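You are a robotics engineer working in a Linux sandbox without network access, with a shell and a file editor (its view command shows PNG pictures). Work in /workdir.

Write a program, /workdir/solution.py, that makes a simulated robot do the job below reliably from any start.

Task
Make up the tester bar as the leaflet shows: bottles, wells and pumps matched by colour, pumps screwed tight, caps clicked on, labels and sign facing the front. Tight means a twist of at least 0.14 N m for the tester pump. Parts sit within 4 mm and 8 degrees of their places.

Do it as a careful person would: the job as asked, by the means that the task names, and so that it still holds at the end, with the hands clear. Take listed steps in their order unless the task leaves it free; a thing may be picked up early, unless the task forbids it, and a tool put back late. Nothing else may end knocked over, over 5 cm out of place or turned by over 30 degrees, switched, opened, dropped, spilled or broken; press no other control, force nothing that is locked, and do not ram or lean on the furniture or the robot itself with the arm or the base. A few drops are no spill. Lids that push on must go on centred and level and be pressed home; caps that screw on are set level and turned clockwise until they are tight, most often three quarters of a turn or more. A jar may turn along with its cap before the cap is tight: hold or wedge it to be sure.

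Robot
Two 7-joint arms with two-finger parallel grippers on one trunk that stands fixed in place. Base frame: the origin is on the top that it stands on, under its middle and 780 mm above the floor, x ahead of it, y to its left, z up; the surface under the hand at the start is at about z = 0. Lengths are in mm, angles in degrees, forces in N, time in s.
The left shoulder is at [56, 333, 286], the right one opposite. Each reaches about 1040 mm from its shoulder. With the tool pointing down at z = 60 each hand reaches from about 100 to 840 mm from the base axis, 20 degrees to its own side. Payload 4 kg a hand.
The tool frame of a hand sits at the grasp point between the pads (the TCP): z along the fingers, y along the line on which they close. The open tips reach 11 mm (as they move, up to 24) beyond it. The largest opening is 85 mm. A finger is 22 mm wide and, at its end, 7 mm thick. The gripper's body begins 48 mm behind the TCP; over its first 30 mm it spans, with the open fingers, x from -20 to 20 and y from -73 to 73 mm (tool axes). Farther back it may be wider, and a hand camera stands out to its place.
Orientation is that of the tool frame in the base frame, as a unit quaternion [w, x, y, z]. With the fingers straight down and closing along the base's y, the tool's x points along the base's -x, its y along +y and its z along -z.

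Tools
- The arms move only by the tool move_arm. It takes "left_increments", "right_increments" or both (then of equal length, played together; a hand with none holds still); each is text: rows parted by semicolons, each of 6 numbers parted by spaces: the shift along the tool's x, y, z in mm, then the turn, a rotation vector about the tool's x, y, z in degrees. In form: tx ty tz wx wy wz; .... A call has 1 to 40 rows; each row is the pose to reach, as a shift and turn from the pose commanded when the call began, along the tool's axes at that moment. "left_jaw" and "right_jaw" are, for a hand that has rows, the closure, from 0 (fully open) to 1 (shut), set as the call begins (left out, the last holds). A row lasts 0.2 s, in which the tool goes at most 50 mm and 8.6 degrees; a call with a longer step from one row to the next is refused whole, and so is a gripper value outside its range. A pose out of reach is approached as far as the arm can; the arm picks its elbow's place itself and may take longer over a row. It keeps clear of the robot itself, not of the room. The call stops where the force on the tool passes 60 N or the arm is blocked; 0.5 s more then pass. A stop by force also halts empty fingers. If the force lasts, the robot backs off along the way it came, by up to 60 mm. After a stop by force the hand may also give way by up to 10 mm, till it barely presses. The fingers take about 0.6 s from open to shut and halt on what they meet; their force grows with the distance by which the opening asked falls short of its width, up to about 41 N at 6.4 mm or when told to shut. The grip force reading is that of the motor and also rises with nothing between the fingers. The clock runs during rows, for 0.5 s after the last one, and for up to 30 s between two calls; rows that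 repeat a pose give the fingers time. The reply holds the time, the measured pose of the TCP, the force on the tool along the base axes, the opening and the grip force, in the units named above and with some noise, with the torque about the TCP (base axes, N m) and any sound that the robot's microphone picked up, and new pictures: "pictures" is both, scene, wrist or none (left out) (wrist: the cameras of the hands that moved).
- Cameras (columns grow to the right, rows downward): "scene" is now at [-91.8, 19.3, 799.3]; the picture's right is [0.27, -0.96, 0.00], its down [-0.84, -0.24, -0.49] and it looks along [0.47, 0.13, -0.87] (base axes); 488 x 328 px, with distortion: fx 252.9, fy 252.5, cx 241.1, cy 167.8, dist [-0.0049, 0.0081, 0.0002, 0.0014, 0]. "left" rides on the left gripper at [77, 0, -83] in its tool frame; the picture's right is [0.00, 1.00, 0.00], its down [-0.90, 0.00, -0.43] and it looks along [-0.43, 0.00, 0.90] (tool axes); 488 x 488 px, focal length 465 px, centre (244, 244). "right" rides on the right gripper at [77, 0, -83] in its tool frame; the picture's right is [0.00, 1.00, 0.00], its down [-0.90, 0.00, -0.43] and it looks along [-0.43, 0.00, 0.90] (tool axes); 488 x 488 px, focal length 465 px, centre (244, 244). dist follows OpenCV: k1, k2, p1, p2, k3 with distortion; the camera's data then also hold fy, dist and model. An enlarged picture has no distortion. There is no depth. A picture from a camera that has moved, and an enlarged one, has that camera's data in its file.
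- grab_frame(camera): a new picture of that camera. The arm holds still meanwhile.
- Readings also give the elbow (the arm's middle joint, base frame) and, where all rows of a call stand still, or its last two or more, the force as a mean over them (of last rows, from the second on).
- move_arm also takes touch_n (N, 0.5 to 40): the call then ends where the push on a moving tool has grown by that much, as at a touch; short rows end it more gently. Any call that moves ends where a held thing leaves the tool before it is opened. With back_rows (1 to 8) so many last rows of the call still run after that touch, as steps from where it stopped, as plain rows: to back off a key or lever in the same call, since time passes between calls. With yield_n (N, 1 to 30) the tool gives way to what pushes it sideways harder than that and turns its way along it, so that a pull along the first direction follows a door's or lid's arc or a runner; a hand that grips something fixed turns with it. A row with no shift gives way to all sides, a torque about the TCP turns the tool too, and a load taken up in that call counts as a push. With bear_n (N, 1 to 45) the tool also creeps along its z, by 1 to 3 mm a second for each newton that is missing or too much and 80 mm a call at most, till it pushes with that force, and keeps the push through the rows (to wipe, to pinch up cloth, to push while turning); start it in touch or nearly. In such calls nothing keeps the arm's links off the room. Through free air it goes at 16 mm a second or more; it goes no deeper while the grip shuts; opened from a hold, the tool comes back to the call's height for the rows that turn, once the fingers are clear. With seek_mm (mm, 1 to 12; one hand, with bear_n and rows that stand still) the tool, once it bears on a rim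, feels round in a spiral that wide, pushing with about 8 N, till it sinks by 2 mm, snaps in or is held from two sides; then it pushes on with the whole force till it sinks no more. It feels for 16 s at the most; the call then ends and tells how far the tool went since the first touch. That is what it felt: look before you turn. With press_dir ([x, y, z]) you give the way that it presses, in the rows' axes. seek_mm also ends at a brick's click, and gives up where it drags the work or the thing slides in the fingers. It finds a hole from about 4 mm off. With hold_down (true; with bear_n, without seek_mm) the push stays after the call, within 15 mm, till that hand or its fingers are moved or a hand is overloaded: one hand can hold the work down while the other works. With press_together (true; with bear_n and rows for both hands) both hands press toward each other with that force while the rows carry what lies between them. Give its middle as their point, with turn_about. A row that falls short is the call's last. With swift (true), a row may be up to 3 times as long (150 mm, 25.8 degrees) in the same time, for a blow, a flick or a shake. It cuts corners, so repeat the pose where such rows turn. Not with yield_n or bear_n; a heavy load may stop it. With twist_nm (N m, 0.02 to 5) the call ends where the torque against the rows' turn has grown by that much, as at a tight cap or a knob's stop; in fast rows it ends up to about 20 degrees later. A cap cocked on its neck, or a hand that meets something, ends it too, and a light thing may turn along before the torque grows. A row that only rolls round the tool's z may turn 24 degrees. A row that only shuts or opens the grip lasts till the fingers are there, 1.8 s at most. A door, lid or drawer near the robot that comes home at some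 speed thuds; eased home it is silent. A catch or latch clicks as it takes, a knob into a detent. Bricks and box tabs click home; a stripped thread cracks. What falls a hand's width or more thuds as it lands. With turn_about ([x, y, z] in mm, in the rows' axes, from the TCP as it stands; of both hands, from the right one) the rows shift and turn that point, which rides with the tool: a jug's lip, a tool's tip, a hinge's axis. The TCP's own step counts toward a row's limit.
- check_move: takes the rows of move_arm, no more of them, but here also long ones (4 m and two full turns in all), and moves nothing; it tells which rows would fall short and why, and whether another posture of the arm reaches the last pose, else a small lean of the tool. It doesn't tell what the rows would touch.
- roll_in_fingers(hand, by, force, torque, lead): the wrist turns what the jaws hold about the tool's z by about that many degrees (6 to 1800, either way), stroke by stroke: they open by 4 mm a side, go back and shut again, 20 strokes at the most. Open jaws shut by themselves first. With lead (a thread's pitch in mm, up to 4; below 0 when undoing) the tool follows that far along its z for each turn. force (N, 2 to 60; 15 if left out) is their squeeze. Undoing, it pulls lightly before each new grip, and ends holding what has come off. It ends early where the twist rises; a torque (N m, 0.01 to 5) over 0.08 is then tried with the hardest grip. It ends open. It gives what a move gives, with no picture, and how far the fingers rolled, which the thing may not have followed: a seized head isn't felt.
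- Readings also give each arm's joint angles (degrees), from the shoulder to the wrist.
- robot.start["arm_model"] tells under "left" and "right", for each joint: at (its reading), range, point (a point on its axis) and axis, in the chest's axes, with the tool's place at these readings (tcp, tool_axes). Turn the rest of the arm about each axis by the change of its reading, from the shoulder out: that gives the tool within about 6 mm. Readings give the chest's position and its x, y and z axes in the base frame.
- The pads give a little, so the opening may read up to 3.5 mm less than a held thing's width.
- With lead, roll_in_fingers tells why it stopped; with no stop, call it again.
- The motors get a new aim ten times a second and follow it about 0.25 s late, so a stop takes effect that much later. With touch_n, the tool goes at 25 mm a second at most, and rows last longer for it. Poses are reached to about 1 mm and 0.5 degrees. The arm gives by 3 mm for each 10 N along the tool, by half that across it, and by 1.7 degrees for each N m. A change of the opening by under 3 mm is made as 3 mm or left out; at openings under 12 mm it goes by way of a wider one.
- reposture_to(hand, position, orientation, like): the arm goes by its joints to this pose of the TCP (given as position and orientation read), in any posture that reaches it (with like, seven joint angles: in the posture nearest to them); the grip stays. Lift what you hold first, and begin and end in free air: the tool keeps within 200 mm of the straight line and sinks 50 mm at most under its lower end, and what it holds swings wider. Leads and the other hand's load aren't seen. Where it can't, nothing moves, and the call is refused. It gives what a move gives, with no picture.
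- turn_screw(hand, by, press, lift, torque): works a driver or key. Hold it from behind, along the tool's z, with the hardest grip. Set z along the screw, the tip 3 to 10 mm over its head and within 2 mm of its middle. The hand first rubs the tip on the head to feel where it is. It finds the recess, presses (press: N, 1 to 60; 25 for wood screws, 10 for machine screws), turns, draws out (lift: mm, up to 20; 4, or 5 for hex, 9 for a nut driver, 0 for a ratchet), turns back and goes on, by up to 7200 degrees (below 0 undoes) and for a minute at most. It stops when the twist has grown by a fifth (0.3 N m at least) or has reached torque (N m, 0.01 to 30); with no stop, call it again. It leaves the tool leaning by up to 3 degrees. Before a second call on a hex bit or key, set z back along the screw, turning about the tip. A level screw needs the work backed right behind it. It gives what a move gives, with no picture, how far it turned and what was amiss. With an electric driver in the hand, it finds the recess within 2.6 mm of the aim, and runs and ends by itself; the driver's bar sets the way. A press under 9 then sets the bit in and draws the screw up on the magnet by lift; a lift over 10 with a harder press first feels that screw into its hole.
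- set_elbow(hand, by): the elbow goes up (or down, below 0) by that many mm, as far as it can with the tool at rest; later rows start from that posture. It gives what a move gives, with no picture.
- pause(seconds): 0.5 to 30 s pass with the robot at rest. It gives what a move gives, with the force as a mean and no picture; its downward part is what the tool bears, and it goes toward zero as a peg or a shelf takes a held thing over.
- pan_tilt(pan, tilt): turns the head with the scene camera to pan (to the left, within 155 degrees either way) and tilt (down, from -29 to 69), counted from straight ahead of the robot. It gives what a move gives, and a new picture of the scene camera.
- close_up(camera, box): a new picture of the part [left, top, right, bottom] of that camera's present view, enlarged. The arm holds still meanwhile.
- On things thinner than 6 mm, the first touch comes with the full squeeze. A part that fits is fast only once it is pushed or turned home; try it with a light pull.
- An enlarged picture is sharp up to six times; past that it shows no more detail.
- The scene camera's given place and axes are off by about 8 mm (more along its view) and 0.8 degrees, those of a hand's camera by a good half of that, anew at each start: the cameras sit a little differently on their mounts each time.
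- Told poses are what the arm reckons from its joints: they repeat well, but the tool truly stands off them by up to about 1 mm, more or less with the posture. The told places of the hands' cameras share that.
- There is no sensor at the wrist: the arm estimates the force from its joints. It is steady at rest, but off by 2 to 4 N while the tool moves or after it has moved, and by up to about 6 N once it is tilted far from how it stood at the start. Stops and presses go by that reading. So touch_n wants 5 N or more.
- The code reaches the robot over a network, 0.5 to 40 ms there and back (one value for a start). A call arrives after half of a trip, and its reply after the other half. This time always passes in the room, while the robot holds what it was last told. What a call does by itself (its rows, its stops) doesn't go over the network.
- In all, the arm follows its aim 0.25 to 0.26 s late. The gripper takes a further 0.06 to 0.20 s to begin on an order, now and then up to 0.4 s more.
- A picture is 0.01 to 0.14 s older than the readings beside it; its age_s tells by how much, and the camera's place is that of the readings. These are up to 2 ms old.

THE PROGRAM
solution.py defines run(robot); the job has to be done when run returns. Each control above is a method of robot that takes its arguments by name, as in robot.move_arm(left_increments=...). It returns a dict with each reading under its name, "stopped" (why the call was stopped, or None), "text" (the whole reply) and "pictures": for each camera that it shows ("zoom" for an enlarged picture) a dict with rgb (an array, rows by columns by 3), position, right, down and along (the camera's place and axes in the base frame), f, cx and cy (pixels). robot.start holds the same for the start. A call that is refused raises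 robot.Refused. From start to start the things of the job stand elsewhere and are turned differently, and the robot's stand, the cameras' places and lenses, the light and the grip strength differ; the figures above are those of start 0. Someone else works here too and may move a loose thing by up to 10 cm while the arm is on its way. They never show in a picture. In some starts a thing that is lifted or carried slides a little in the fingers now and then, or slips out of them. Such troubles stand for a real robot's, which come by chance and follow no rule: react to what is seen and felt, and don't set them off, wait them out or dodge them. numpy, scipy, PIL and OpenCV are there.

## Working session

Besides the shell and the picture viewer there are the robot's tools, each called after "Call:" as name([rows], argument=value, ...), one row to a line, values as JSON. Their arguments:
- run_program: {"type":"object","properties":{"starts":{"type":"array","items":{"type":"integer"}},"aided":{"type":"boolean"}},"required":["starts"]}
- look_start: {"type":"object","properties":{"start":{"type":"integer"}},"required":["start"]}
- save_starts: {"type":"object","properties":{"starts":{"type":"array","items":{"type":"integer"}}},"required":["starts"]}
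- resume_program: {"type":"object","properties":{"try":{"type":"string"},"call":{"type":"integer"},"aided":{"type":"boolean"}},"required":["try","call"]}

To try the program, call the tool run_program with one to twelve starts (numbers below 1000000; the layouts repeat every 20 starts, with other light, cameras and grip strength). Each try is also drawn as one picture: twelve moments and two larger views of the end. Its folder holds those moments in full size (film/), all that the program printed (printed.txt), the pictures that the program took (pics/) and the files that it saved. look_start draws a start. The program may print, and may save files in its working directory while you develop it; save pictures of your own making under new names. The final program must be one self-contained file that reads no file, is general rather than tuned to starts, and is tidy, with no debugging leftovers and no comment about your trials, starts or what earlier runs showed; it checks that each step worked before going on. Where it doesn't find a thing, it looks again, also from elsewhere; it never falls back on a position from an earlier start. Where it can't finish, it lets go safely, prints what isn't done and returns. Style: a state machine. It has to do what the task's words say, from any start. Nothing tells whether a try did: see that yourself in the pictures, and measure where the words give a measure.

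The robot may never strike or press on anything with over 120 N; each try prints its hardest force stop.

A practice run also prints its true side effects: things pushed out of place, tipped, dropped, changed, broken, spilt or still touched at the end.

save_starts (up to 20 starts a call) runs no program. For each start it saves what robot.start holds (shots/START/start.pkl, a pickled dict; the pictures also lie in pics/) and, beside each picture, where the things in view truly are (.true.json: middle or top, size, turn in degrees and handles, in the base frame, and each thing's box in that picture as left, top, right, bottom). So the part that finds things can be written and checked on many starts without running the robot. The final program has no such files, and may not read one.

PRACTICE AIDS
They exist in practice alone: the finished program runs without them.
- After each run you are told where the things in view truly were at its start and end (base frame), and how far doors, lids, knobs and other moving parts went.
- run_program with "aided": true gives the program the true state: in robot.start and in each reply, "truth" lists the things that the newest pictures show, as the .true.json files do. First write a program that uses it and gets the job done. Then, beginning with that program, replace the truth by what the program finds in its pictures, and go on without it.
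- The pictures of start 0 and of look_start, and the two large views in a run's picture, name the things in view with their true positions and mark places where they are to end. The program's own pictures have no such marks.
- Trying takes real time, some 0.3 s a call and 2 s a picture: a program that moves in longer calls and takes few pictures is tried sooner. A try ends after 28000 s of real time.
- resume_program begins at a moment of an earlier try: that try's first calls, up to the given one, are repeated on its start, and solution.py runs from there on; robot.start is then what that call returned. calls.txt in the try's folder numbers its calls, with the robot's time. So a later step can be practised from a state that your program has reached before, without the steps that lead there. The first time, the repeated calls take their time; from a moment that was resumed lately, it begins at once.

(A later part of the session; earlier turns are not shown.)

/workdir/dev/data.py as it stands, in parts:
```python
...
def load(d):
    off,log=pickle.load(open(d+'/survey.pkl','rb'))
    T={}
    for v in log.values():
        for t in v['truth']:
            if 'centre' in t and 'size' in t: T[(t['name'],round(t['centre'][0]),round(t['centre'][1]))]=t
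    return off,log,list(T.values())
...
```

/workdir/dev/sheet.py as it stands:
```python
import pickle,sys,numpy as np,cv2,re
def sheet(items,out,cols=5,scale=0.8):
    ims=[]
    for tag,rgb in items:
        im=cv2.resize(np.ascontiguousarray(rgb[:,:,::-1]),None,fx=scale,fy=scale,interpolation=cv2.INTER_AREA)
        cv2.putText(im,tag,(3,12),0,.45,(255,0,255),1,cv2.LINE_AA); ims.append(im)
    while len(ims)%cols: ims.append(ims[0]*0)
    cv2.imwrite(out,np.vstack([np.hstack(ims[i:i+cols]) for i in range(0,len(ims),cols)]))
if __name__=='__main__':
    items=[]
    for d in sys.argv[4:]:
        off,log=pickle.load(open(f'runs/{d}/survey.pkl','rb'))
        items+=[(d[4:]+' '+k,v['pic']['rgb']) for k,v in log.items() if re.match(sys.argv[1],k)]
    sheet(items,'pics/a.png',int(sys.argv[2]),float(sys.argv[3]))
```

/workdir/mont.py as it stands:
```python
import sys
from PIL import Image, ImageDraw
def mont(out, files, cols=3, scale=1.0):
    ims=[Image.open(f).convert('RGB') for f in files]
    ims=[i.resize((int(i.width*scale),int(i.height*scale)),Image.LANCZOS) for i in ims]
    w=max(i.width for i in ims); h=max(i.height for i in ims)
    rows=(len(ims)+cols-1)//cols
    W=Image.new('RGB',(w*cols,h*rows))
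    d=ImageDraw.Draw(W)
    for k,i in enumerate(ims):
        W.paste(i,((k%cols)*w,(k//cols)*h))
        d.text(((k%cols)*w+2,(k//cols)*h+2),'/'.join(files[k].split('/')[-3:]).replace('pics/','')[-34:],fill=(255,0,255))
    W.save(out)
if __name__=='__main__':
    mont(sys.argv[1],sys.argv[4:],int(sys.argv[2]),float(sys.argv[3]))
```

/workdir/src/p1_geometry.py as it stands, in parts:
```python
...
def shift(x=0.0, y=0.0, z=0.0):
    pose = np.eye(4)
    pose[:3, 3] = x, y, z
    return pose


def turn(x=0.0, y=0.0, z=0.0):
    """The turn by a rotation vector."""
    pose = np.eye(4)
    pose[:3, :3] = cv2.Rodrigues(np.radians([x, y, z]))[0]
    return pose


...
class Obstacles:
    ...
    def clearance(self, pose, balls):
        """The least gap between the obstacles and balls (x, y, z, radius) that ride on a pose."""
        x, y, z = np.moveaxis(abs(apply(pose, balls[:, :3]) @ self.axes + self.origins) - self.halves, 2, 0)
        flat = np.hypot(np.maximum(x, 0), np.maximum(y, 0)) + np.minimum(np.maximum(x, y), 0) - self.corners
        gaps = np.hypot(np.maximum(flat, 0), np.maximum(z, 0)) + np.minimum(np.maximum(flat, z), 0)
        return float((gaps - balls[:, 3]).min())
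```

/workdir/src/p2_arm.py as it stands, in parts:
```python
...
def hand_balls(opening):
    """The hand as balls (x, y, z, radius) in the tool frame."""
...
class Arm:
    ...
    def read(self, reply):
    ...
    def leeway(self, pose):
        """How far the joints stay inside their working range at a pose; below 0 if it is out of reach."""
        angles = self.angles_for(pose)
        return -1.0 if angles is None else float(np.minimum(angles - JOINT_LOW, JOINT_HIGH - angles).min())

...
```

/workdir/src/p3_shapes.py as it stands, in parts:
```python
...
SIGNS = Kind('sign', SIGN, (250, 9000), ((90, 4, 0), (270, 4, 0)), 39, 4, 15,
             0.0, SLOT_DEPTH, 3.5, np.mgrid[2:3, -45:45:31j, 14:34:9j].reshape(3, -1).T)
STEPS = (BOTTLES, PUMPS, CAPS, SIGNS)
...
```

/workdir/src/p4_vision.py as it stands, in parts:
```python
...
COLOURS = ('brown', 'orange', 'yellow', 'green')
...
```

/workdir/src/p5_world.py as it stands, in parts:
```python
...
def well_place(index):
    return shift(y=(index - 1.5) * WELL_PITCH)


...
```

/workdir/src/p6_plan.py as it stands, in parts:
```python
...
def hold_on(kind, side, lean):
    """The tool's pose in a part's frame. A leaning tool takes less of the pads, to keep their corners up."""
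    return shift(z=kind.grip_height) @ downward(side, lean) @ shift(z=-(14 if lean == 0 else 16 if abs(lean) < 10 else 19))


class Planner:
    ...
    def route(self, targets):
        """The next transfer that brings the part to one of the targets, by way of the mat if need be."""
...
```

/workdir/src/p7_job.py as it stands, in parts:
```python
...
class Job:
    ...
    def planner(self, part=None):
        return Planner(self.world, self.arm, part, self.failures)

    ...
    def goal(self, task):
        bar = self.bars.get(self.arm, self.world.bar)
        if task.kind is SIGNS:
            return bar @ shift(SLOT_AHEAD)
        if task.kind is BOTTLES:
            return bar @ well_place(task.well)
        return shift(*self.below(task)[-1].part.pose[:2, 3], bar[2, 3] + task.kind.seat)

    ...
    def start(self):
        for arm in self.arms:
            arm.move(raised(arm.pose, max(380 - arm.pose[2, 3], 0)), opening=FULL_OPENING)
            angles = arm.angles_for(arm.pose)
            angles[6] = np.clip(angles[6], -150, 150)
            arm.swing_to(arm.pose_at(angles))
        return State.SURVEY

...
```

```bash
cd /workdir && cat src/p5_world.py; ls runs; head -120 runs/012_start0/log.txt
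```

```text
# ---------------------------------------------------------------- what is where

MAT = 8.0
WELL_FLOOR = MAT + BAR_HEIGHT - WELL_DEPTH
RACK = MAT + TUBE_LENGTH + 5
SURE, PLAUSIBLE = 0.56, 0.45
# log(red / green) and log(green / blue) of the wells, in the order of COLOURS
WELL_CHROMA = np.array([[0.14, 0.3], [0.56, 0.5], [0.24, 0.8], [-0.6, 0.6]])


def well_place(index):
    return shift(y=(index - 1.5) * WELL_PITCH)


WELL_PIECES = [(WELL, 'tinted', well_place(index)) for index in range(4)]


def balance_white(view):
    """Takes the camera's cast from the lightest part of a view, which is the bar's board or the leaflet."""
    pixels = view.rgb[view.fingers == 0]
    pixels = pixels[pixels.max(1) < 250]
    lightest = pixels[pixels.min(1) >= np.percentile(pixels.min(1), 90)]
    view.arm.white = np.median(lightest / lightest[:, 1:2], 0).astype(np.float32)


def find_bar(view):
    """The bar's pose from four wells in a row, or None. Its x points to the front, its origin is on the wells' floor."""
    matches = [match(view, WELL, 'tinted', pixel, [WELL_FLOOR])
               for pixel in seeds(view, 'tinted', WELL_FLOOR + WELL_DEPTH, (200, 3500))[:20]]
    wells = [pose[:3, 3] for quality, pose in matches if quality > PLAUSIBLE]
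    best = (20.0, None)
    for left, right in itertools.permutations(wells, 2):
        misfit = abs(np.linalg.norm(left - right) - 3 * WELL_PITCH) / 2
        misfit += sum(min(np.linalg.norm(left + (right - left) * share - well) for well in wells) for share in (1 / 3, 2 / 3))
        if left[1] > right[1] and misfit < best[0]:
            best = misfit, shift(*(left + right) / 2) @ turn(z=heading(left - right) + 90)
    return best[1]


def well_colours(view, bar):
    rim = oval(WELL_DEPTH, 19.5, 27.5, OVAL)
    chroma = np.array([np.median(sample(view.chroma(), view.project(apply(bar @ well_place(index), rim))), 0)
                       for index in range(4)])
    order = min(itertools.permutations(range(4)), key=lambda order: ((chroma - WELL_CHROMA[list(order)]) ** 2).sum())
    return [COLOURS[index] for index in order]


def collar_colour(views, pose):
    points = apply(pose, np.vstack([oval(18, 12.5, 12.5), oval(12, 14, 14)]))
    votes = {colour: sum(sample(view.likeness(colour), view.project(points)).mean() for view in views) for colour in COLOURS}
    votes['brown'] *= 0.6
    return max(votes, key=votes.get)


def print_evidence(view, part, pose):
    """From -1 for a plain face to 1 for a printed one, on the front of a part at a pose."""
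    pixels = view.project(apply(pose, part.kind.face))
    pixels = pixels[view.shows(pixels)]
    if len(pixels) < 0.4 * len(part.kind.face):
        return 0.0
    return 1 - 2 * float(sample(view.likeness(part.colour), pixels).mean())


def hollow_evidence(view, pose):
    """From -1 for a closed end to 1 for an open one, at the foot of a cap at a pose: a wall's end shows as a ring."""
    rings = np.array([view.project(apply(pose, oval(0, radius, radius))) for radius in np.arange(9.0, 12.1, 0.25)])
    light = np.log(sample(view.rgb[..., 1], rings) + 8)
    steps = (light[4:] - light[:-4]).max(0)
    return float(np.clip(np.median(steps) / 0.07 - 1, -1, 1))


def lowest(shape, pose):
    return min(apply(pose, corners)[:, 2].min() for corners, _ in shape.solids)


class World:
    """What is known of the bar, the parts and the things around them."""

    def __init__(self, arms):
        self.arms = arms
        self.bar, self.leaflet, self.colours = None, None, None
        self.parts = [Part(kind, colour) for kind in (BOTTLES, PUMPS) for colour in COLOURS]
        self.parts += [Part(CAPS, 'blue') for _ in range(4)] + [Part(SIGNS, 'red')]
        self.rack, self.clutter = [], []

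    def known(self, without=None):
        return [part for part in self.parts if part.pose is not None and part is not without]

    def blocks(self, without=None, floor=MAT):
        blocks = [block(np.eye(4), -100, floor, 3000, 3000)] + self.rack
        blocks += [block(shift(*arm.shoulder[:2]), 0, 700, 52, 52, 52) for arm in self.arms]
        if self.bar is None:
            return blocks + [block(np.eye(4), 0, 275, 3000, 3000)]
        blocks += [block(self.bar @ shift(17), -30, 0, 51, 161), block(self.bar @ shift(-470, 0, -WELL_FLOOR), 0, 280, 200, 1500)]
        blocks += SLOT.blocks_at(self.bar @ shift(SLOT_AHEAD))
        for _, _, place in WELL_PIECES:
            blocks += WELL.blocks_at(self.bar @ place)
        easel, width = (self.bar @ shift(-55, 0, -WELL_FLOOR), 330) if self.leaflet is None else (self.leaflet, 213)
        blocks += [block(easel @ LEAFLET_LEAN @ shift(-12), 0, 307, 14, width), block(easel @ shift(-165), 0, 266, 30, width),
                   block(easel @ shift(-110), 0, 60, 80, width)]
        for part in self.known(without):
            blocks += part.shape.blocks_at(part.pose)
        return blocks

    def locate_leaflet(self, views):
        """Seeks the leaflet behind the bar. Until it is found, a wide space there counts as taken."""
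        def support(pose):
            outlines = [Outline(view, LEAFLET, None, pose, spacing=8.0) for view in views]
            return sum(len(outline.points) * np.dot([1, 1, -1], outline.agreement(np.zeros((1, 2))))[0]
                       for outline in outlines if len(outline.points))

        pose = self.bar @ shift(-70, 0, -WELL_FLOOR)
        pose = max((pose @ shift(x) @ turn(z=yaw) for x in range(-60, 36, 3) for yaw in range(-8, 9)), key=support)
        pose = max((pose @ shift(y=y) for y in range(-130, 130, 2)), key=support)
        pose = fit([(LEAFLET, None, np.eye(4))], pose, (pose, (5, 5, 0, 0, 0, 2)), views, 4.0)
        if np.median([merit(view, LEAFLET, None, pose) for view in views]) > 0.4:
            self.leaflet = pose

    def note_clutter(self, view):
        """Coloured things that are no parts are kept clear of, where there is a choice."""
        self.hide_known(view)
        mask = cv2.morphologyEx(((view.likeness('tinted') > 0.5) & (view.hidden == 0)).astype(np.uint8),
                                cv2.MORPH_OPEN, np.ones((15, 15)))
        for contour in cv2.findContours(mask, cv2.RETR_EXTERNAL, cv2.CHAIN_APPROX_SIMPLE)[0]:
            corners = np.array([view.on_level(pixel, 45)[:2] for pixel in contour[:, 0]], np.float32)
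            middle, size, angle = cv2.minAreaRect(corners)
            if size[0] * size[1] > 700:
                self.clutter.append(block(shift(*middle) @ turn(z=angle), 0, 80, size[0] / 2, size[1] / 2))

    def hide_known(self, view):
        things = [(part.shape, part.pose) for part in self.known()]
        view.cover(things + ([] if self.leaflet is None else [(LEAFLET, self.leaflet)]))

    def hide_nearer(self, view, point, without=()):
        """Leaves out of a view the parts that stand between the camera and a point."""
        eye = view.camera[:3, 3]
        view.cover([(part.shape, part.pose) for part in self.known() if part not in without
                    and np.linalg.norm(part.middle - eye) < np.linalg.norm(point - eye) + 15])

    def in_sight(self, part, view):
        """Whether enough of a part's outline is in a view to judge it."""
        self.hide_nearer(view, part.middle, [part])
        if not view.shows(view.project(part.middle[None]), 30)[0]:
            return False
        shown = len(Outline(view, part.shape, part.paint, part.pose).points)
        view.hidden = np.zeros_like(view.hidden)
        whole = len(Outline(view, part.shape, part.paint, part.pose).points)
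        self.hide_nearer(view, part.middle, [part])
        return shown > 0.6 * whole

    def refine(self, part, height_slack):
        """Fits a part to the views that show it; one that is near the mat or the table rests on it."""
        part.pose = fit(part.pieces, part.pose, resting_slack(part.shape, part.pose, 2, height_slack), part.views, 1.8)
        for level in (MAT, 0.0):
            gap = lowest(part.shape, part.pose) - level - lowest(part.shape, np.eye(4)) * (slant(part.pose) < 5)
            if abs(gap) < 4:
                pose = raised(part.pose, -gap)
                part.pose = fit(part.pieces, pose, resting_slack(part.shape, pose, 3, 0), part.views, 1.5)
                break

    def confirm(self, part, view):
        """Whether a view shows a loose part about where it was; its pose is then brought up to date."""
        self.hide_nearer(view, part.middle, [part])
        pose = fit(part.pieces, part.pose, resting_slack(part.shape, part.pose, 4, 0), [view], 2.0, 6.0)
        if merit(view, part.shape, part.paint, pose) < PLAUSIBLE:
            return False
        distance, angle = difference(pose, part.pose)
        earlier = [old for old in part.views if old.arm is view.arm and distance < 2.5 and angle < 8]
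        part.pose, part.views = pose, earlier[-2:] + [view]
        self.refine(part, 1.5 if earlier else 0)
        return True

    def candidates(self, kind, views):
        """What looks like a missing part of a kind in each of two views: (merit, part)."""
        colours = {part.colour for part in self.parts if part.kind is kind and part.pose is None}
        paints = ['white'] * (kind is PUMPS) + sorted(colours)
        levels = [MAT] + [RACK] * (kind in (PUMPS, CAPS)) + [WELL_FLOOR + kind.seat] * (kind is PUMPS)
        found = []
        for view, other in (views, views[::-1]):
            self.hide_known(view)
            starts = [(paint, pixel) for paint in paints for pixel in seeds(view, paint, levels[-1] / 2 + 30, kind.patch)[:8]]
            view.hidden, other.hidden = view.fingers, other.fingers
            for colour, pixel in starts:
                part = Part(kind, colour, views=list(views))
                quality, part.pose = match(view, part.shape, part.paint, pixel, levels)
                if quality < PLAUSIBLE or any(np.linalg.norm(part.middle - twin.middle) < 12 for _, twin in found):
                    continue
                ray = part.middle - view.camera[:3, 3]
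                slid = [shift(*ray * rise / ray[2]) @ part.pose for rise in np.arange(-12, 26, 2.0)]
                part.pose = max(slid, key=lambda pose: Outline(other, part.shape, part.paint, pose).merit(np.zeros((1, 2)))[0])
                self.refine(part, 5)
                merits = [merit(each, part.shape, part.paint, part.pose) for each in views]
                if min(merits) > PLAUSIBLE and np.mean(merits) > SURE:
                    part.colour = collar_colour(views, part.pose) if kind is PUMPS else colour
                    found.append((np.mean(merits), part))
        return found

    def identify(self, pairs):
        """Gives the missing parts the poses at which pairs of views show them."""
        for kind in STEPS:
            if all(part.pose is not None for part in self.parts if part.kind is kind):
                continue
            found = [entry for views in pairs for entry in self.candidates(kind, views)]
            for _, seen in sorted(found, key=lambda entry: -entry[0]):
                missing = [part for part in self.parts if part.pose is None and (part.kind, part.colour) == (kind, seen.colour)]
                if missing and all(np.linalg.norm(part.middle - seen.middle) > 15 for part in self.known()):
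                    missing[0].pose, missing[0].views, missing[0].oriented = seen.pose, seen.views, False
                    if kind is PUMPS and slant(seen.pose) < 5 and abs(seen.pose[2, 3] - RACK) < 12:
                        self.rack.append(block(shift(*seen.pose[:2, 3]), 0, min(seen.pose[2, 3], RACK), 38, 38))
002_start1
003_start0
004_start2
005_start0
006_start0
007_start0
008_start0
009_start11
009_start13
009_start14
009_start3
009_start4
009_start5
009_start7
009_start8
010_start2
010_start8
011_start24
011_start31
011_start33
011_start34
011_start39
012_start0
#4 t=4 cpu=0 SURVEY 
  right mount [-1.5 -4.1 -1.6 -0.4  0.2 -0.1] bar [259.3 270.7  23.2] -179.8
  left mount [-1.7 -1.2 -1.1  0.1  0.2  0.3] bar [260.2 269.4  23.6] 179.8
  ['brown', 'orange', 'yellow', 'green'] leaflet [422.2 239.3  -0.4] clutter [([352.0, -143.0], [17.0, 12.0]), ([257.0, -313.0], [30.0, 18.0]), ([356.0, -270.0], [12.0, 18.0]), ([419.0, -207.0], [74.0, 76.0])]
  brown bottle [335.5 614.1  66. ] | orange bottle [413.3 609.   66. ] | yellow bottle [340.1 524.3  66. ] | green bottle [415.1 521.   66. ] | brown pump [ 440.6 -170.4  117.1] | orange pump [ 370.2 -170.4  117.4] | yellow pump [ 440.6 -240.6  117.9] | green pump [ 370.3 -240.9  117.8] | blue cap [ 281.2 -240.6   25. ] | blue cap [ 281.1 -168.7   25. ] | blue cap [ 217.4 -168.8   25. ] | blue cap [ 217.5 -240.7   25. ] | red sign [242.9 577.2  21. ]
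   print_evidence -1.00
   print_evidence 1.00
   print_evidence 1.00
   print_evidence 1.00
#97 t=164 cpu=12 PICK left green bottle at [414.8 521.2  66. ] slant 0 w32 cost 6 lean 0/0 side 85/90 final well 3
  #109 closed open 30.8 F [ 1.3 -3.   2.6]
  #116 grip [-0.5 -0.1  2.2 -0.2  0.7 -1.4] m 0.70 open 30.8
  #116 target [-0.1  0.1] m 0.94
  #121 poke (0, 0) gap 0.5 lat [ 0.4 -0.2] F [ 0.8 -1.5  1.5] touch
  #126 check m 0.80 d 0.9 a 0.0
#133 t=214 cpu=13 PICK left yellow bottle at [339.7 524.3  66. ] slant 0 w32 cost 3 lean 0/0 side 110/90 final well 2
  #145 closed open 30.8 F [ 3.5 -2.8  1.6]
  #152 grip [ 7.7 -0.   2.6 -0.   1.2 -0.6] m 0.43 open 30.8
  #152 target [-0.1  0.3] m 0.95
  #155 grip [-8.9 -0.1  0.2  0.  -0.7 -0.9] m 0.76 open 30.8
  #155 target [-0.1  0.2] m 0.95
  #158 grip [ 0.   0.1  0.1  0.   0.  -0.3] m 0.75 open 30.8
  #158 target [-0.2  0.2] m 0.95
  #164 poke (0, 0) gap -1.1 lat [-0.5 -0.2] F [ 1.  -2.7  2.1] touch
  #169 check m 0.75 d 1.2 a 0.7
#175 t=264 cpu=14 PICK left brown bottle at [335.1 614.7  66. ] slant 0 w32 cost 8 lean 15/15 side 98/90 final well 0
  #187 closed open 30.8 F [0.9 0.1 1.7]
  #193 grip [-1.8 -0.7  1.8 -0.1  0.7  0.1] m 0.58 open 30.8
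  #193 target [-0.9 -0.1] m 0.87
  #199 poke (0, 0) gap 0.3 lat [0.  0.4] F [0.2 0.5 1.6] touch
  #204 check m 0.69 d 0.8 a 1.5
#210 t=306 cpu=14 PICK left orange bottle at [413.2 609.5  66. ] slant 0 w32 cost 9 lean 15/15 side 74/90 final well 1
  #222 closed open 30.8 F [ 1.8 -4.   2. ]
  #229 grip [-1.3 -0.1  1.5  0.1  0.4 -0.9] m 0.74 open 30.8
  #229 target [-0.4  0.3] m 0.96
  #236 poke (0, 0) gap -0.0 lat [ 0.1 -0.1] F [-0.3 -4.2  3.4] touch
  #241 check m 0.80 d 0.8 a 2.3
#247 t=355 cpu=15 PICK left green pump at [ 369.5 -241.4  117.8] slant 0 w30 cost 3 lean 0/0 side 40/100 final well 3
  #259 closed open 29.6 F [ 2.1 -2.3  1. ]
  #266 grip [ 1.  -0.1 -1.2 -0.1 -0.8 -0. ] m 0.71 open 29.6
  #266 target [-0.1  0.5] m 0.64
  #271 grip [ 0.8 -0.1 -1.  -0.1 -0.4  0. ] m 0.73 open 29.6
  #271 target [0.  0.3] m 0.71
  #275 poke (0, 0) gap -0.9 lat [-0.6  0.2] F [ 1.2 -1.9  2.4] touch
  #280 check m 0.81 d 0.7 a 60.0
#280 t=400 cpu=16 SCREW 
  #292 stroke 120 tw 0.03 F [ 2.3 -1.2  1.3] 
  #300 stroke 240 tw 0.00 F [ 2.  -1.9  1.9] 
  #308 stroke 359 tw -0.06 F [-1.9 -3.4  2.3] 
  #316 stroke 478 tw 0.00 F [ 0.2 -2.6  2.3] 
  #324 stroke 546 tw 0.00 F [ 1.  -2.1  1.4] STOP
  #332 stroke 550 tw -0.01 F [ 1.9 -0.8  1.3] STOP
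  #340 stroke 557 tw 0.01 F [ 1.5 -1.9  2.2] STOP
  #345 stroke 561 tw 0.01 F [ 1.7 -1.5  1.7] STOP
  #350 stroke 566 tw 0.00 F [ 2.1 -4.   1.3] STOP
  #357 stroke 570 tw 0.00 F [ 1.  -1.5  0.2] STOP
  #362 stroke 576 tw 0.00 F [ 1.8 -0.6  1. ] STOP
TROUBLE #363 screw the green pump does not get tight
#363 t=523 cpu=16 RECOVER 
#365 t=526 cpu=16 SCREW 
  #378 stroke 567 tw -0.03 F [ 1.6 -2.2  1. ] STOP
  #386 stroke 572 tw -0.01 F [-0.5 -0.9  0.4] STOP
  #394 stroke 577 tw 0.01 F [ 1.4 -1.8  0.5] STOP
  #402 stroke 582 tw 0.01 F [-0.7  0.7  0.8] STOP
  #408 stroke 587 tw 0.01 F [ 1.  -1.9  0.8] STOP
  #416 stroke 592 tw -0.02 F [1.3 0.1 2.4] STOP
  #424 stroke 598 tw 0.01 F [ 1.2 -1.4  1. ] STOP
  #432 stroke 603 tw 0.01 F [ 0.2 -2.8 -0.2] STOP
  #440 stroke 608 tw -0.02 F [-0.2  0.  -0.2] STOP
  #448 stroke 612 tw 0.00 F [ 0.8 -2.2  1.1] STOP
  #456 stroke 617 tw -0.01 F [ 2.3 -1.5 -0.5] STOP
TROUBLE #457 screw the green pump does not get tight
#457 t=627 cpu=16 RECOVER 
#459 t=630 cpu=16 SCREW 
  #472 stroke 568 tw -0.02 F [ 1.7 -2.5  0.4] STOP
  #480 stroke 575 tw -0.01 F [ 1.4 -0.8  2.3] STOP
  #488 stroke 579 tw 0.00 F [ 0.1 -2.5  0.9] STOP
  #494 stroke 586 tw -0.01 F [ 0.7 -3.   0.7] STOP
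  #502 stroke 592 tw 0.00 F [ 0.4 -3.5  1.7] STOP
  #510 stroke 597 tw 0.02 F [ 1.5 -2.4  0.8] STOP
  #516 stroke 602 tw 0.00 F [ 0.4 -1.4  0. ] STOP
  #521 stroke 608 tw 0.00 F [ 0.5 -1.3  1.7] STOP
  #529 stroke 614 tw 0.00 F [ 1.2 -0.8  0. ] STOP
  #537 stroke 618 tw 0.00 F [ 1.1 -3.4  1.7] STOP
  #545 stroke 623 tw -0.01 F [ 0.6 -0.9  1.5] STOP
TROUBLE #546 screw the green pump does not get tight
#546 t=726 cpu=17 RECOVER 
#548 t=729 cpu=17 SCREW 
  #561 stroke 566 tw 0.01 F [ 0.3 -2.   0.5] STOP
  #569 stroke 572 tw -0.01 F [ 2.1 -2.1  1.4] STOP
  #577 stroke 577 tw -0.01 F [ 1.  -1.5  1.6] STOP
  #585 stroke 581 tw 0.00 F [ 1.1 -1.6  1. ] STOP
  #590 stroke 586 tw 0.01 F [ 2.4 -2.8  1.2] STOP
  #598 stroke 590 tw 0.00 F [ 1.2 -0.3  2.4] STOP
  #603 stroke 595 tw 0.00 F [ 0.7 -1.6  1.8] STOP
  #611 stroke 600 tw 0.01 F [ 0.9 -2.5  1.9] STOP
  #618 stroke 605 tw -0.01 F [ 1.3 -1.2  2.3] STOP
  #626 stroke 610 tw 0.02 F [ 1.6 -2.   1.6] STOP
  #634 stroke 616 tw 0.02 F [ 0.8 -4.8  1.9] STOP
TROUBLE #635 screw the green pump does not get tight
#635 t=825 cpu=17 RECOVER 
#637 t=828 cpu=17 SCREW 
  #650 stroke 568 tw 0.02 F [ 1.8 -2.6  1.6] STOP
  #658 stroke 574 tw -0.01 F [ 2.1 -3.3  2.1] STOP
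  #665 stroke 579 tw 0.00 F [ 2.  -3.8  1.8] STOP
  #673 stroke 585 tw 0.00 F [ 1.9 -3.   1.5] STOP
  #681 stroke 591 tw 0.00 F [ 1.5 -2.7  1.6] STOP
  #689 stroke 598 tw 0.00 F [ 2.3 -3.5  0.7] STOP
  #697 stroke 603 tw -0.02 F [ 0.9 -1.5  2.6] STOP
  #705 stroke 607 tw 0.00 F [ 1.2 -1.9  1.3] STOP
  #710 stroke 612 tw -0.01 F [ 1.4 -1.   0.2] STOP
  #718 stroke 617 tw 0.01 F [ 2.7 -1.4  0.5] STOP
  #726 stroke 622 tw 0.00 F [ 1.  -2.   0.1] STOP
TROUBLE #727 screw the green pump does not get tight
#727 t=926 cpu=18 RECOVER 
#729 t=929 cpu=18 SCREW 
  #742 stroke 568 tw 0.00 F [ 1.1 -2.5  2.3] STOP
  #748 stroke 573 tw -0.03 F [ 1.5 -1.4  0.9] STOP
  #756 stroke 578 tw 0.01 F [-0.5 -1.1  2.2] STOP
  #764 stroke 584 tw 0.01 F [ 2.7 -2.9  1.6] STOP
```

View /workdir/start0/pics/000_scene.png

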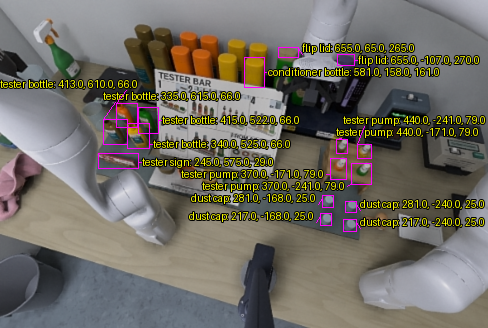

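```bash
cd /workdir && ls runs/012_start0 | head -50; ls runs/002_start1 runs/002_start1/pics | head -40; grep -v stroke runs/012_start0/log.txt | tail -30; sed -n 318,348p src/p7_job.py
```

```text
calls.txt
d0116_target.jpg
d0126_check.jpg
d0152_target.jpg
d0155_target.jpg
d0158_target.jpg
d0169_check.jpg
d0193_target.jpg
d0204_check.jpg
d0229_target.jpg
d0241_check.jpg
d0266_target.jpg
d0271_target.jpg
d0280_check.jpg
d0937_target.jpg
d0941_target.jpg
d0948_check.jpg
d1605_target.jpg
d1611_target.jpg
d1624_check.jpg
d2257_target.jpg
d2263_target.jpg
d2278_check.jpg
film
film.png
log.txt
pics
printed.txt
solution.py
runs/002_start1:
pics

runs/002_start1/pics:
000_left.json
000_left.png
000_right.json
000_right.png
000_scene.json
000_scene.png
#2368 t=2899 cpu=26 RECOVER 
#2370 t=2902 cpu=26 SCREW 
TROUBLE #2451 screw the yellow pump does not get tight
#2451 t=2996 cpu=26 RECOVER 
#2453 t=2999 cpu=26 SCREW 
TROUBLE #2542 screw the yellow pump does not get tight
#2542 t=3099 cpu=27 RECOVER 
#2544 t=3102 cpu=27 SCREW 
TROUBLE #2630 screw the yellow pump does not get tight
#2630 t=3198 cpu=27 RECOVER 
#2632 t=3201 cpu=27 SCREW 
TROUBLE #2720 screw the yellow pump does not get tight
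#2720 t=3300 cpu=27 RECOVER 
#2722 t=3304 cpu=27 SCREW 
TROUBLE #2805 screw the yellow pump does not get tight
#2805 t=3397 cpu=28 RECOVER 
#2807 t=3400 cpu=28 SCREW 
TROUBLE #2897 screw the yellow pump does not get tight
#2897 t=3500 cpu=28 RECOVER 
   print_evidence -0.56
   print_evidence 0.69
TROUBLE #2914 choose no sign can be got for its place
#2914 t=3526 cpu=28 RECOVER 
TROUBLE #2921 choose no sign can be got for its place
#2921 t=3534 cpu=28 RECOVER 
TROUBLE #2926 choose no sign can be got for its place
#2926 t=3538 cpu=29 RECOVER 
#2927 t=3540 cpu=29 REVIEW 
#2927 t=3540 cpu=29 FINISH 
END calls 2931 pics 89 t=3550 ['pump of the brown well', 'pump of the orange well', 'pump of the yellow well', 'pump of the green well', 'cap of the brown well', 'cap of the orange well', 'cap of the yellow well', 'cap of the green well', 'sign']
        parts = [part for _, part in pairs]
        unseen = [part for part in parts if part.pose is not None]
        while unseen:
            group = [part.middle for part in unseen if np.linalg.norm(part.middle - unseen[0].middle) < 160]
            judged = self.recheck(self.look_at(np.mean(group, 0), 380))
            unseen = [part for part in unseen[1:] if part not in judged]
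        self.search(parts)
        for part in parts:
            if part.pose is not None and not part.oriented:
                self.orient(part)
        plans = [(self.planner(part).route(self.targets(task)), task, part) for task, part in pairs if part.pose is not None]
        plans = [entry for entry in plans if entry[0]]
        if not plans:
            self.task.troubles += 2
            raise Trouble('no %s can be got for its place' % self.task.kind.name)
        self.plan, self.task, self.part = min(plans, key=lambda entry: entry[0].cost)
        return State.PICK

    def pick(self):
        part, plan = self.part, self.plan
        self.use(plan.arm)
        arm = self.arm
        self.failures.append((arm, part.pose @ plan.hold))
        self.travel(raised(part.pose @ plan.hold, HOVER))
        arm.set_opening(plan.width + PICK_GAP)
        before = part.pose
        if not self.world.confirm(part, self.picture()) or difference(before, part.pose)[1] > 15:
            self.failures.pop()
            part.lose(part.middle)
            raise Trouble('the %s is no longer where it was' % part)
        tool = part.pose @ plan.hold
```

```bash
cd /workdir && ls runs/003_start0/pics runs/004_start2/pics | head -60; ls /tmp/*.png /tmp/*.jpg 2>/dev/null | head -80; ls pics
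```

```text
runs/003_start0/pics:
000_left.json
000_left.png
000_right.json
000_right.png
000_scene.json
000_scene.png
001_zoom.json
001_zoom.png
002_zoom.json
002_zoom.png
003_zoom.json
003_zoom.png
004_zoom.json
004_zoom.png
005_zoom.json
005_zoom.png
006_zoom.json
006_zoom.png
007_zoom.json
007_zoom.png
008_zoom.json
008_zoom.png

runs/004_start2/pics:
000_left.json
000_left.png
000_right.json
000_right.png
000_scene.json
000_scene.png
004_left.json
004_left.png
005_zoom.json
005_zoom.png
006_left.json
006_left.png
007_zoom.json
007_zoom.png
008_left.json
008_left.png
010_left.json
010_left.png
011_left.json
011_left.png
013_left.json
013_left.png
014_left.json
014_left.png
019_left.json
019_left.png
020_left.json
020_left.png
022_left.json
022_left.png
023_zoom.json
023_zoom.png
024_left.json
024_left.png
026_left.json
a.png
a_left.png
a_right.png
b.png
c.png
m0.png
m1.png
s0.png
```

View /workdir/runs/012_start0/film.png

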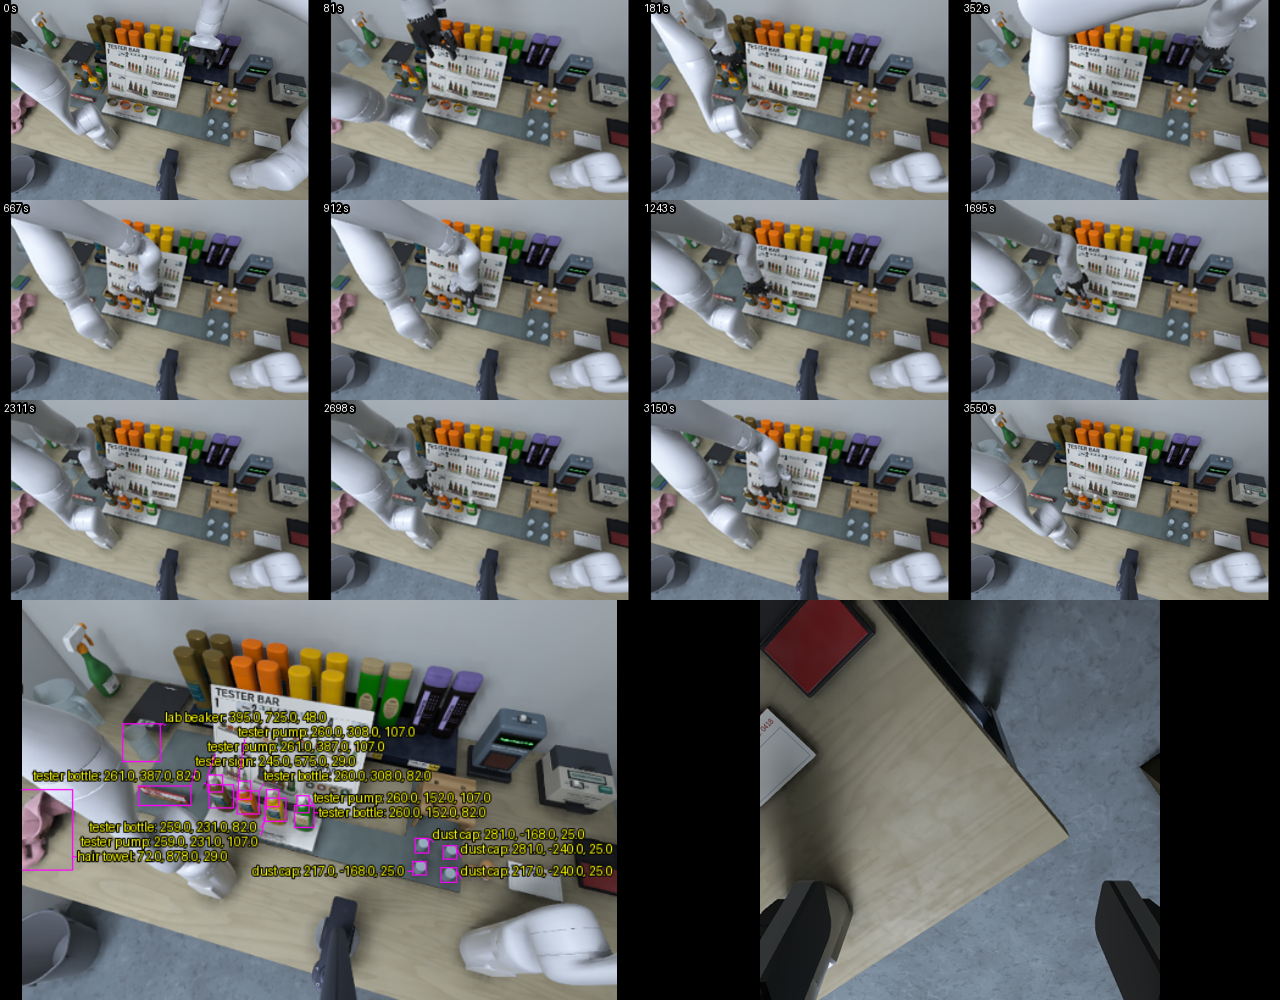

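```bash
cd /workdir && python3 mont.py /tmp/m.png 3 1 runs/003_start0/pics/00[1-6]_zoom.png; cat shots/0/pics/*scene.true.json | head -c 3000; ls shots/0 shots/0/pics
```

```text
{"time_s": 0.0, "things": [{"name": "tester bottle", "centre": [335.0, 615.0, 66.0], "size": [48.0, 32.0, 116.0], "yaw": -82.0, "tilt": 0, "foot_top_z": [8.0, 124.0], "box": [103, 119, 127, 144]}, {"name": "tester bottle", "centre": [413.0, 610.0, 66.0], "size": [48.0, 32.0, 116.0], "yaw": -104.0, "tilt": 0, "foot_top_z": [8.0, 124.0], "box": [116, 103, 137, 127]}, {"name": "tester bottle", "centre": [340.0, 525.0, 66.0], "size": [48.0, 32.0, 116.0], "yaw": -70.0, "tilt": 0, "foot_top_z": [8.0, 124.0], "box": [127, 123, 149, 148]}, {"name": "tester bottle", "centre": [415.0, 522.0, 66.0], "size": [48.0, 32.0, 116.0], "yaw": -96.0, "tilt": 0, "foot_top_z": [8.0, 124.0], "box": [138, 107, 158, 133]}, {"name": "tester sign", "centre": [245.0, 575.0, 29.0], "size": [150.0, 4.0, 42.0], "yaw": -90.0, "tilt": 0, "foot_top_z": [8.0, 50.0], "box": [98, 153, 138, 168]}, {"name": "tester pump", "centre": [440.0, -171.0, 79.0], "size": [30.0, 30.0, 131.0], "yaw": -90.0, "tilt": 0, "foot_top_z": [13.0, 144.0], "box": [336, 139, 347, 153]}, {"name": "dust cap", "centre": [217.0, -168.0, 25.0], "size": [26.0, 26.0, 34.0], "yaw": 180.0, "tilt": 0, "foot_top_z": [8.0, 42.0], "box": [320, 213, 331, 225]}, {"name": "tester pump", "centre": [370.0, -171.0, 79.0], "size": [30.0, 30.0, 131.0], "yaw": -90.0, "tilt": 0, "foot_top_z": [13.0, 144.0], "box": [330, 158, 346, 179]}, {"name": "dust cap", "centre": [217.0, -240.0, 25.0], "size": [26.0, 26.0, 34.0], "yaw": 180.0, "tilt": 0, "foot_top_z": [8.0, 42.0], "box": [343, 219, 356, 231]}, {"name": "tester pump", "centre": [440.0, -241.0, 79.0], "size": [30.0, 30.0, 131.0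], "yaw": -90.0, "tilt": 0, "foot_top_z": [13.0, 144.0], "box": [357, 144, 371, 158]}, {"name": "dust cap", "centre": [281.0, -168.0, 25.0], "size": [26.0, 26.0, 34.0], "yaw": 180.0, "tilt": 0, "foot_top_z": [8.0, 42.0], "box": [322, 195, 333, 207]}, {"name": "tester pump", "centre": [370.0, -241.0, 79.0], "size": [30.0, 30.0, 131.0], "yaw": -90.0, "tilt": 0, "foot_top_z": [13.0, 144.0], "box": [351, 163, 371, 184]}, {"name": "dust cap", "centre": [281.0, -240.0, 25.0], "size": [26.0, 26.0, 34.0], "yaw": 180.0, "tilt": 0, "foot_top_z": [8.0, 42.0], "box": [345, 201, 356, 212]}, {"name": "flip lid", "centre": [655.0, 65.0, 265.0], "handles": [[635.0, 65.0, 262.0]], "moves": "turns", "axis": [0.04, 1.0, 0.0], "pivot": [673.0, 64.0, 261.0], "now": -0.0, "shut_open": [0.0, 165.0], "box": [278, 47, 298, 57]}, {"name": "flip lid", "centre": [655.0, -107.0, 270.0], "handles": [[635.0, -107.0, 267.0]], "moves": "turns", "axis": [0.04, 1.0, 0.0], "pivot": [673.0, -108.0, 266.0], "now": -0.0, "shut_open": [0.0, 165.0], "box": [337, 54, 354, 65]}, {"name": "conditioner bottle", "centre": [581.0, 158.0, 161.0], "size": [62.0, 44.0, 213.0], "yaw": -89.0, "tilt": 0, "foot_top_z": [55.0, 268.0], "box": [244, 57, 264, 87]}]}shots/0:
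pics
start.pkl

shots/0/pics:
000_left.json
000_left.png
000_left.true.json
000_right.json
000_right.png
000_right.true.json
000_scene.json
000_scene.png
000_scene.true.json
```

View /tmp/m.png

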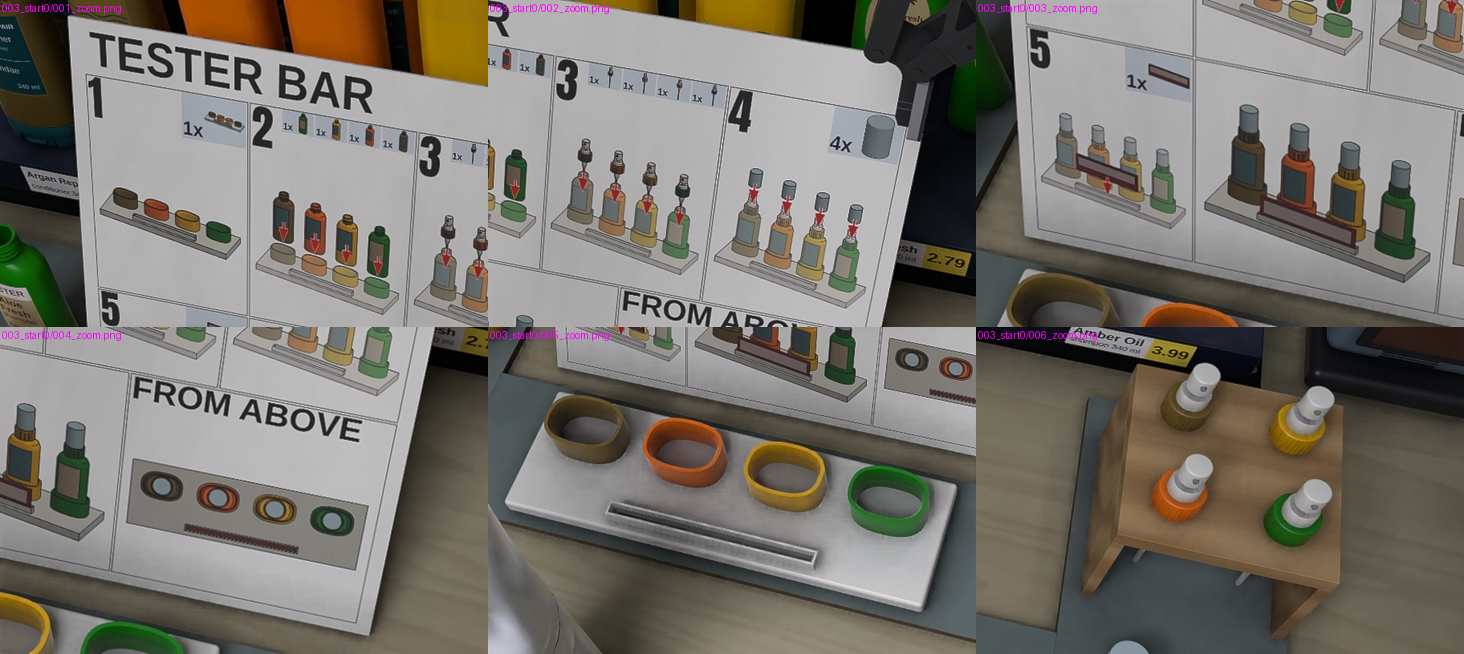

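```bash
cd /workdir && cat dev/data.py dev/vis.py | head -60; cat > dev/fake.py <<'EOF'
import sys, glob, pickle, json, time
import numpy as np
np.set_printoptions(suppress=True, precision=1, linewidth=200)
src = ''.join(open(f).read() for f in sorted(glob.glob('/workdir/src/p*.py')))
exec(compile(src, 'sol', 'exec'))
class Fake:
    class Refused(Exception): pass
    def __init__(s, n): s.start = pickle.load(open('/workdir/shots/%d/start.pkl' % n, 'rb'))
def made(n, dx=0, dy=0, upto=3):
    job = Job(Fake(n)); w = job.world
    w.bar = shift(260 + dx, 270 + dy, 24) @ turn(z=180); w.colours = list(COLOURS)
    w.leaflet = shift(420 - 97 + dx, 255 + dy, 0) @ turn(z=180)
    for k, kind in enumerate(STEPS[:upto]):
        for i in range(4):
            p = w.parts[4 * k + i]; p.pose = w.bar @ well_place(i) @ shift(z=[0, 102, 119][k]); p.loose = False
            job.tasks[4 * k + i].part = p; job.tasks[4 * k + i].done = True
    return job
EOF
cat > dev/p1.py <<'EOF'
exec(open('/workdir/dev/fake.py').read())
for dx, dy in ((0,0),(0,-50),(-50,0),(-50,-50)):
    job = made(0, dx, dy); w = job.world
    sign = w.parts[-1]; sign.pose = shift(245+dx, 575+dy, 8) @ turn(z=180)
    P = job.planner(sign); goal = job.goal(job.tasks[-1])
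    print(dx, dy, 'goal', goal[:3, 3])
    for arm in job.arms:
        for side in (90, 270):
            for lean in (0, 8, -8, 15, -15, 30, -30):
                tool = goal @ hold_on(SIGNS, side, lean)
                b = hand_balls(13); 
                g = [P.solid.clearance(tool, b[i:i+1]) for i in range(len(b))]
                print('  ', arm.side, side, lean, 'leeway %.1f' % arm.leeway(tool), 'gap %.1f' % min(g), b[np.argmin(g)])
    print(P.route([goal]))
    if dx == 0 and dy == 0: continue
    break
EOF
python3 dev/p1.py
```

```text
import pickle,glob,numpy as np
np.set_printoptions(suppress=True,precision=2,linewidth=190)
RUNS=sorted(d for d in glob.glob('runs/01[01]_*'))
def load(d):
    off,log=pickle.load(open(d+'/survey.pkl','rb'))
    T={}
    for v in log.values():
        for t in v['truth']:
            if 'centre' in t and 'size' in t: T[(t['name'],round(t['centre'][0]),round(t['centre'][1]))]=t
    return off,log,list(T.values())
NOM={'tester bottle':dict(brown=(335,615),orange=(413,610),yellow=(340,525),green=(415,522)),'tester pump':dict(brown=(440,-171),orange=(370,-171),yellow=(440,-241),green=(370,-241))}
def colour_of(t,off):
    if t['name'] not in NOM: return {'dust cap':'blue','tester sign':'red'}.get(t['name'])
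    c=np.array(t['centre'][:2])-off[:2]
    return min(NOM[t['name']],key=lambda k:np.linalg.norm(c-NOM[t['name']][k]))
import sys,time; sys.path.insert(0,'dev')
from data import *
from sheet import sheet
exec(''.join(open(f).read() for f in sorted(glob.glob('src/p[1-4]*.py'))))
class FakeArm:
    def __init__(s): s.mount=np.zeros(6); s.white=np.ones(3,np.float32)
def views_of(log):
    A={'left':FakeArm(),'right':FakeArm()}; V={}
    for k,v in log.items():
        a=A[v['side']]; a.pose=v['pose']; a.opening=v['opening']; V[k]=View(a,v['pic'])
    for side,k in(('left','S_bar'),('right','S_mid')):
        px=V[k].rgb.reshape(-1,3); px=px[px.min(1)>np.percentile(px.min(1),90)]; A[side].white=np.median(px/px[:,1:2],0).astype(np.float32)
    return A,V
def draw(view,things,zoom=1,box=None):
    im=np.clip(view.rgb*1.2,0,255).astype(np.uint8)
    x0=y0=0
    if box: x0,y0,n=box; im=cv2.getRectSubPix(im,(n,n),(x0+n/2-.5,y0+n/2-.5))
    im=cv2.resize(im,None,fx=zoom,fy=zoom,interpolation=cv2.INTER_CUBIC)
    for sh,c,p in things:
        for u in (Outline(view,sh,c,p).pixels-[x0,y0])*zoom-.5: cv2.circle(im,(int(u[0]*16),int(u[1]*16)),10,(255,0,255),-1,cv2.LINE_AA,4)
    return im
def true_pose(t):
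    c=t['centre']; n=t['name']
    if n=='dust cap': return shift(*c)@turn(z=t['yaw']+180)@turn(y=90)@shift(z=-17) if t['tilt']>30 else shift(c[0],c[1],8)
    if n=='tester pump': return shift(c[0],c[1],98)
    return shift(c[0],c[1],8)@turn(z=t['yaw']-90)
SH={'tester bottle':BOTTLE,'tester pump':PUMP,'dust cap':CAP,'tester sign':SIGN}
0 0 goal [205. 270.  24.]
   right 90 0 leeway -0.4 gap 2.7 [ -6.  -41.9 -47.6  10. ]
   right 90 8 leeway 2.4 gap -3.8 [  6.  -54.3 -67.1  10. ]
   right 90 -8 leeway -1.8 gap -3.8 [ -6.  -54.3 -67.1  10. ]
   right 90 15 leeway 6.9 gap -13.1 [  0. -38. -92.  20.]
   right 90 -15 leeway -2.2 gap -13.1 [  0. -38. -92.  20.]
   right 90 30 leeway -0.6 gap -16.1 [ -6.  -48.1 -57.4  10. ]
   right 90 -30 leeway -1.0 gap -16.1 [  6.  -48.1 -57.4  10. ]
   right 270 0 leeway 48.1 gap 2.7 [  6.   41.9 -47.6  10. ]
   right 270 8 leeway 33.5 gap -3.8 [  6.   54.3 -67.1  10. ]
   right 270 -8 leeway 35.5 gap -3.8 [ -6.   54.3 -67.1  10. ]
   right 270 15 leeway 16.3 gap -13.1 [  0.  38. -92.  20.]
   right 270 -15 leeway 23.2 gap -13.1 [  0.  38. -92.  20.]
   right 270 30 leeway -1.0 gap -16.1 [ -6.   48.1 -57.4  10. ]
   right 270 -30 leeway -0.6 gap -16.1 [  6.   48.1 -57.4  10. ]
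   left 90 0 leeway -12.7 gap 2.7 [ -6.  -41.9 -47.6  10. ]
   left 90 8 leeway -9.1 gap -3.8 [  6.  -54.3 -67.1  10. ]
   left 90 -8 leeway -14.7 gap -3.8 [ -6.  -54.3 -67.1  10. ]
   left 90 15 leeway -5.2 gap -13.1 [  0. -38. -92.  20.]
   left 90 -15 leeway -15.0 gap -13.1 [  0. -38. -92.  20.]
   left 90 30 leeway 3.6 gap -16.1 [ -6.  -48.1 -57.4  10. ]
   left 90 -30 leeway -12.2 gap -16.1 [  6.  -48.1 -57.4  10. ]
   left 270 0 leeway -12.7 gap 2.7 [  6.   41.9 -47.6  10. ]
   left 270 8 leeway -14.7 gap -3.8 [  6.   54.3 -67.1  10. ]
   left 270 -8 leeway -9.1 gap -3.8 [ -6.   54.3 -67.1  10. ]
   left 270 15 leeway -15.0 gap -13.1 [  0.  38. -92.  20.]
   left 270 -15 leeway -5.2 gap -13.1 [  0.  38. -92.  20.]
   left 270 30 leeway -12.2 gap -16.1 [ -6.   48.1 -57.4  10. ]
   left 270 -30 leeway -4.0 gap -16.1 [  6.   48.1 -57.4  10. ]
Plan(cost=33.15295876214727, arm=<__main__.Arm object at 0x7f3276f3b610>, hold=array([[ 0.,  1.,  0., -0.],
       [ 1., -0., -0.,  0.],
       [ 0.,  0., -1., 53.],
       [ 0.,  0.,  0.,  1.]]), width=4, target=array([[ -1.,  -0.,   0., 245.],
       [  0.,  -1.,   0., -10.],
       [  0.,   0.,   1.,   8.],
       [  0.,   0.,   0.,   1.]]), final=False)
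0 -50 goal [205. 220.  24.]
   right 90 0 leeway 0.8 gap 2.7 [  6.  -41.9 -47.6  10. ]
   right 90 8 leeway 4.4 gap -3.8 [  6.  -54.3 -67.1  10. ]
   right 90 -8 leeway -1.2 gap -3.8 [ -6.  -54.3 -67.1  10. ]
   right 90 15 leeway 10.6 gap -13.1 [  0. -38. -92.  20.]
   right 90 -15 leeway -2.0 gap -13.1 [  0. -38. -92.  20.]
   right 90 30 leeway -1.8 gap -16.1 [ -6.  -48.1 -57.4  10. ]
   right 90 -30 leeway -5.7 gap -16.1 [  6.  -48.1 -57.4  10. ]
   right 270 0 leeway 42.8 gap 2.7 [ -6.   41.9 -47.6  10. ]
   right 270 8 leeway 43.1 gap -3.8 [  6.   54.3 -67.1  10. ]
   right 270 -8 leeway 29.2 gap -3.8 [ -6.   54.3 -67.1  10. ]
   right 270 15 leeway 30.0 gap -13.1 [  0.  38. -92.  20.]
   right 270 -15 leeway 17.5 gap -13.1 [  0.  38. -92.  20.]
   right 270 30 leeway -5.7 gap -16.1 [ -6.   48.1 -57.4  10. ]
   right 270 -30 leeway -1.8 gap -16.1 [  6.   48.1 -57.4  10. ]
   left 90 0 leeway -8.6 gap 2.7 [  6.  -41.9 -47.6  10. ]
   left 90 8 leeway -3.6 gap -3.8 [  6.  -54.3 -67.1  10. ]
   left 90 -8 leeway -12.5 gap -3.8 [ -6.  -54.3 -67.1  10. ]
   left 90 15 leeway 1.2 gap -13.1 [  0. -38. -92.  20.]
   left 90 -15 leeway -15.0 gap -13.1 [  0. -38. -92.  20.]
   left 90 30 leeway 11.3 gap -16.1 [ -6.  -48.1 -57.4  10. ]
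   left 90 -30 leeway -16.7 gap -16.1 [  6.  -48.1 -57.4  10. ]
   left 270 0 leeway -8.6 gap 2.7 [ -6.   41.9 -47.6  10. ]
   left 270 8 leeway -12.5 gap -3.8 [  6.   54.3 -67.1  10. ]
   left 270 -8 leeway -3.6 gap -3.8 [ -6.   54.3 -67.1  10. ]
   left 270 15 leeway -15.0 gap -13.1 [  0.  38. -92.  20.]
   left 270 -15 leeway 1.2 gap -13.1 [  0.  38. -92.  20.]
   left 270 30 leeway -16.7 gap -16.1 [ -6.   48.1 -57.4  10. ]
   left 270 -30 leeway -2.7 gap -16.1 [  6.   48.1 -57.4  10. ]
Plan(cost=34.12054565901661, arm=<__main__.Arm object at 0x7f32610829e0>, hold=array([[ 0.,  1.,  0., -0.],
       [ 1., -0., -0.,  0.],
       [ 0.,  0., -1., 53.],
       [ 0.,  0.,  0.,  1.]]), width=4, target=array([[ -1.,  -0.,   0., 245.],
       [  0.,  -1.,   0., -60.],
       [  0.,   0.,   1.,   8.],
       [  0.,   0.,   0.,   1.]]), final=False)
```

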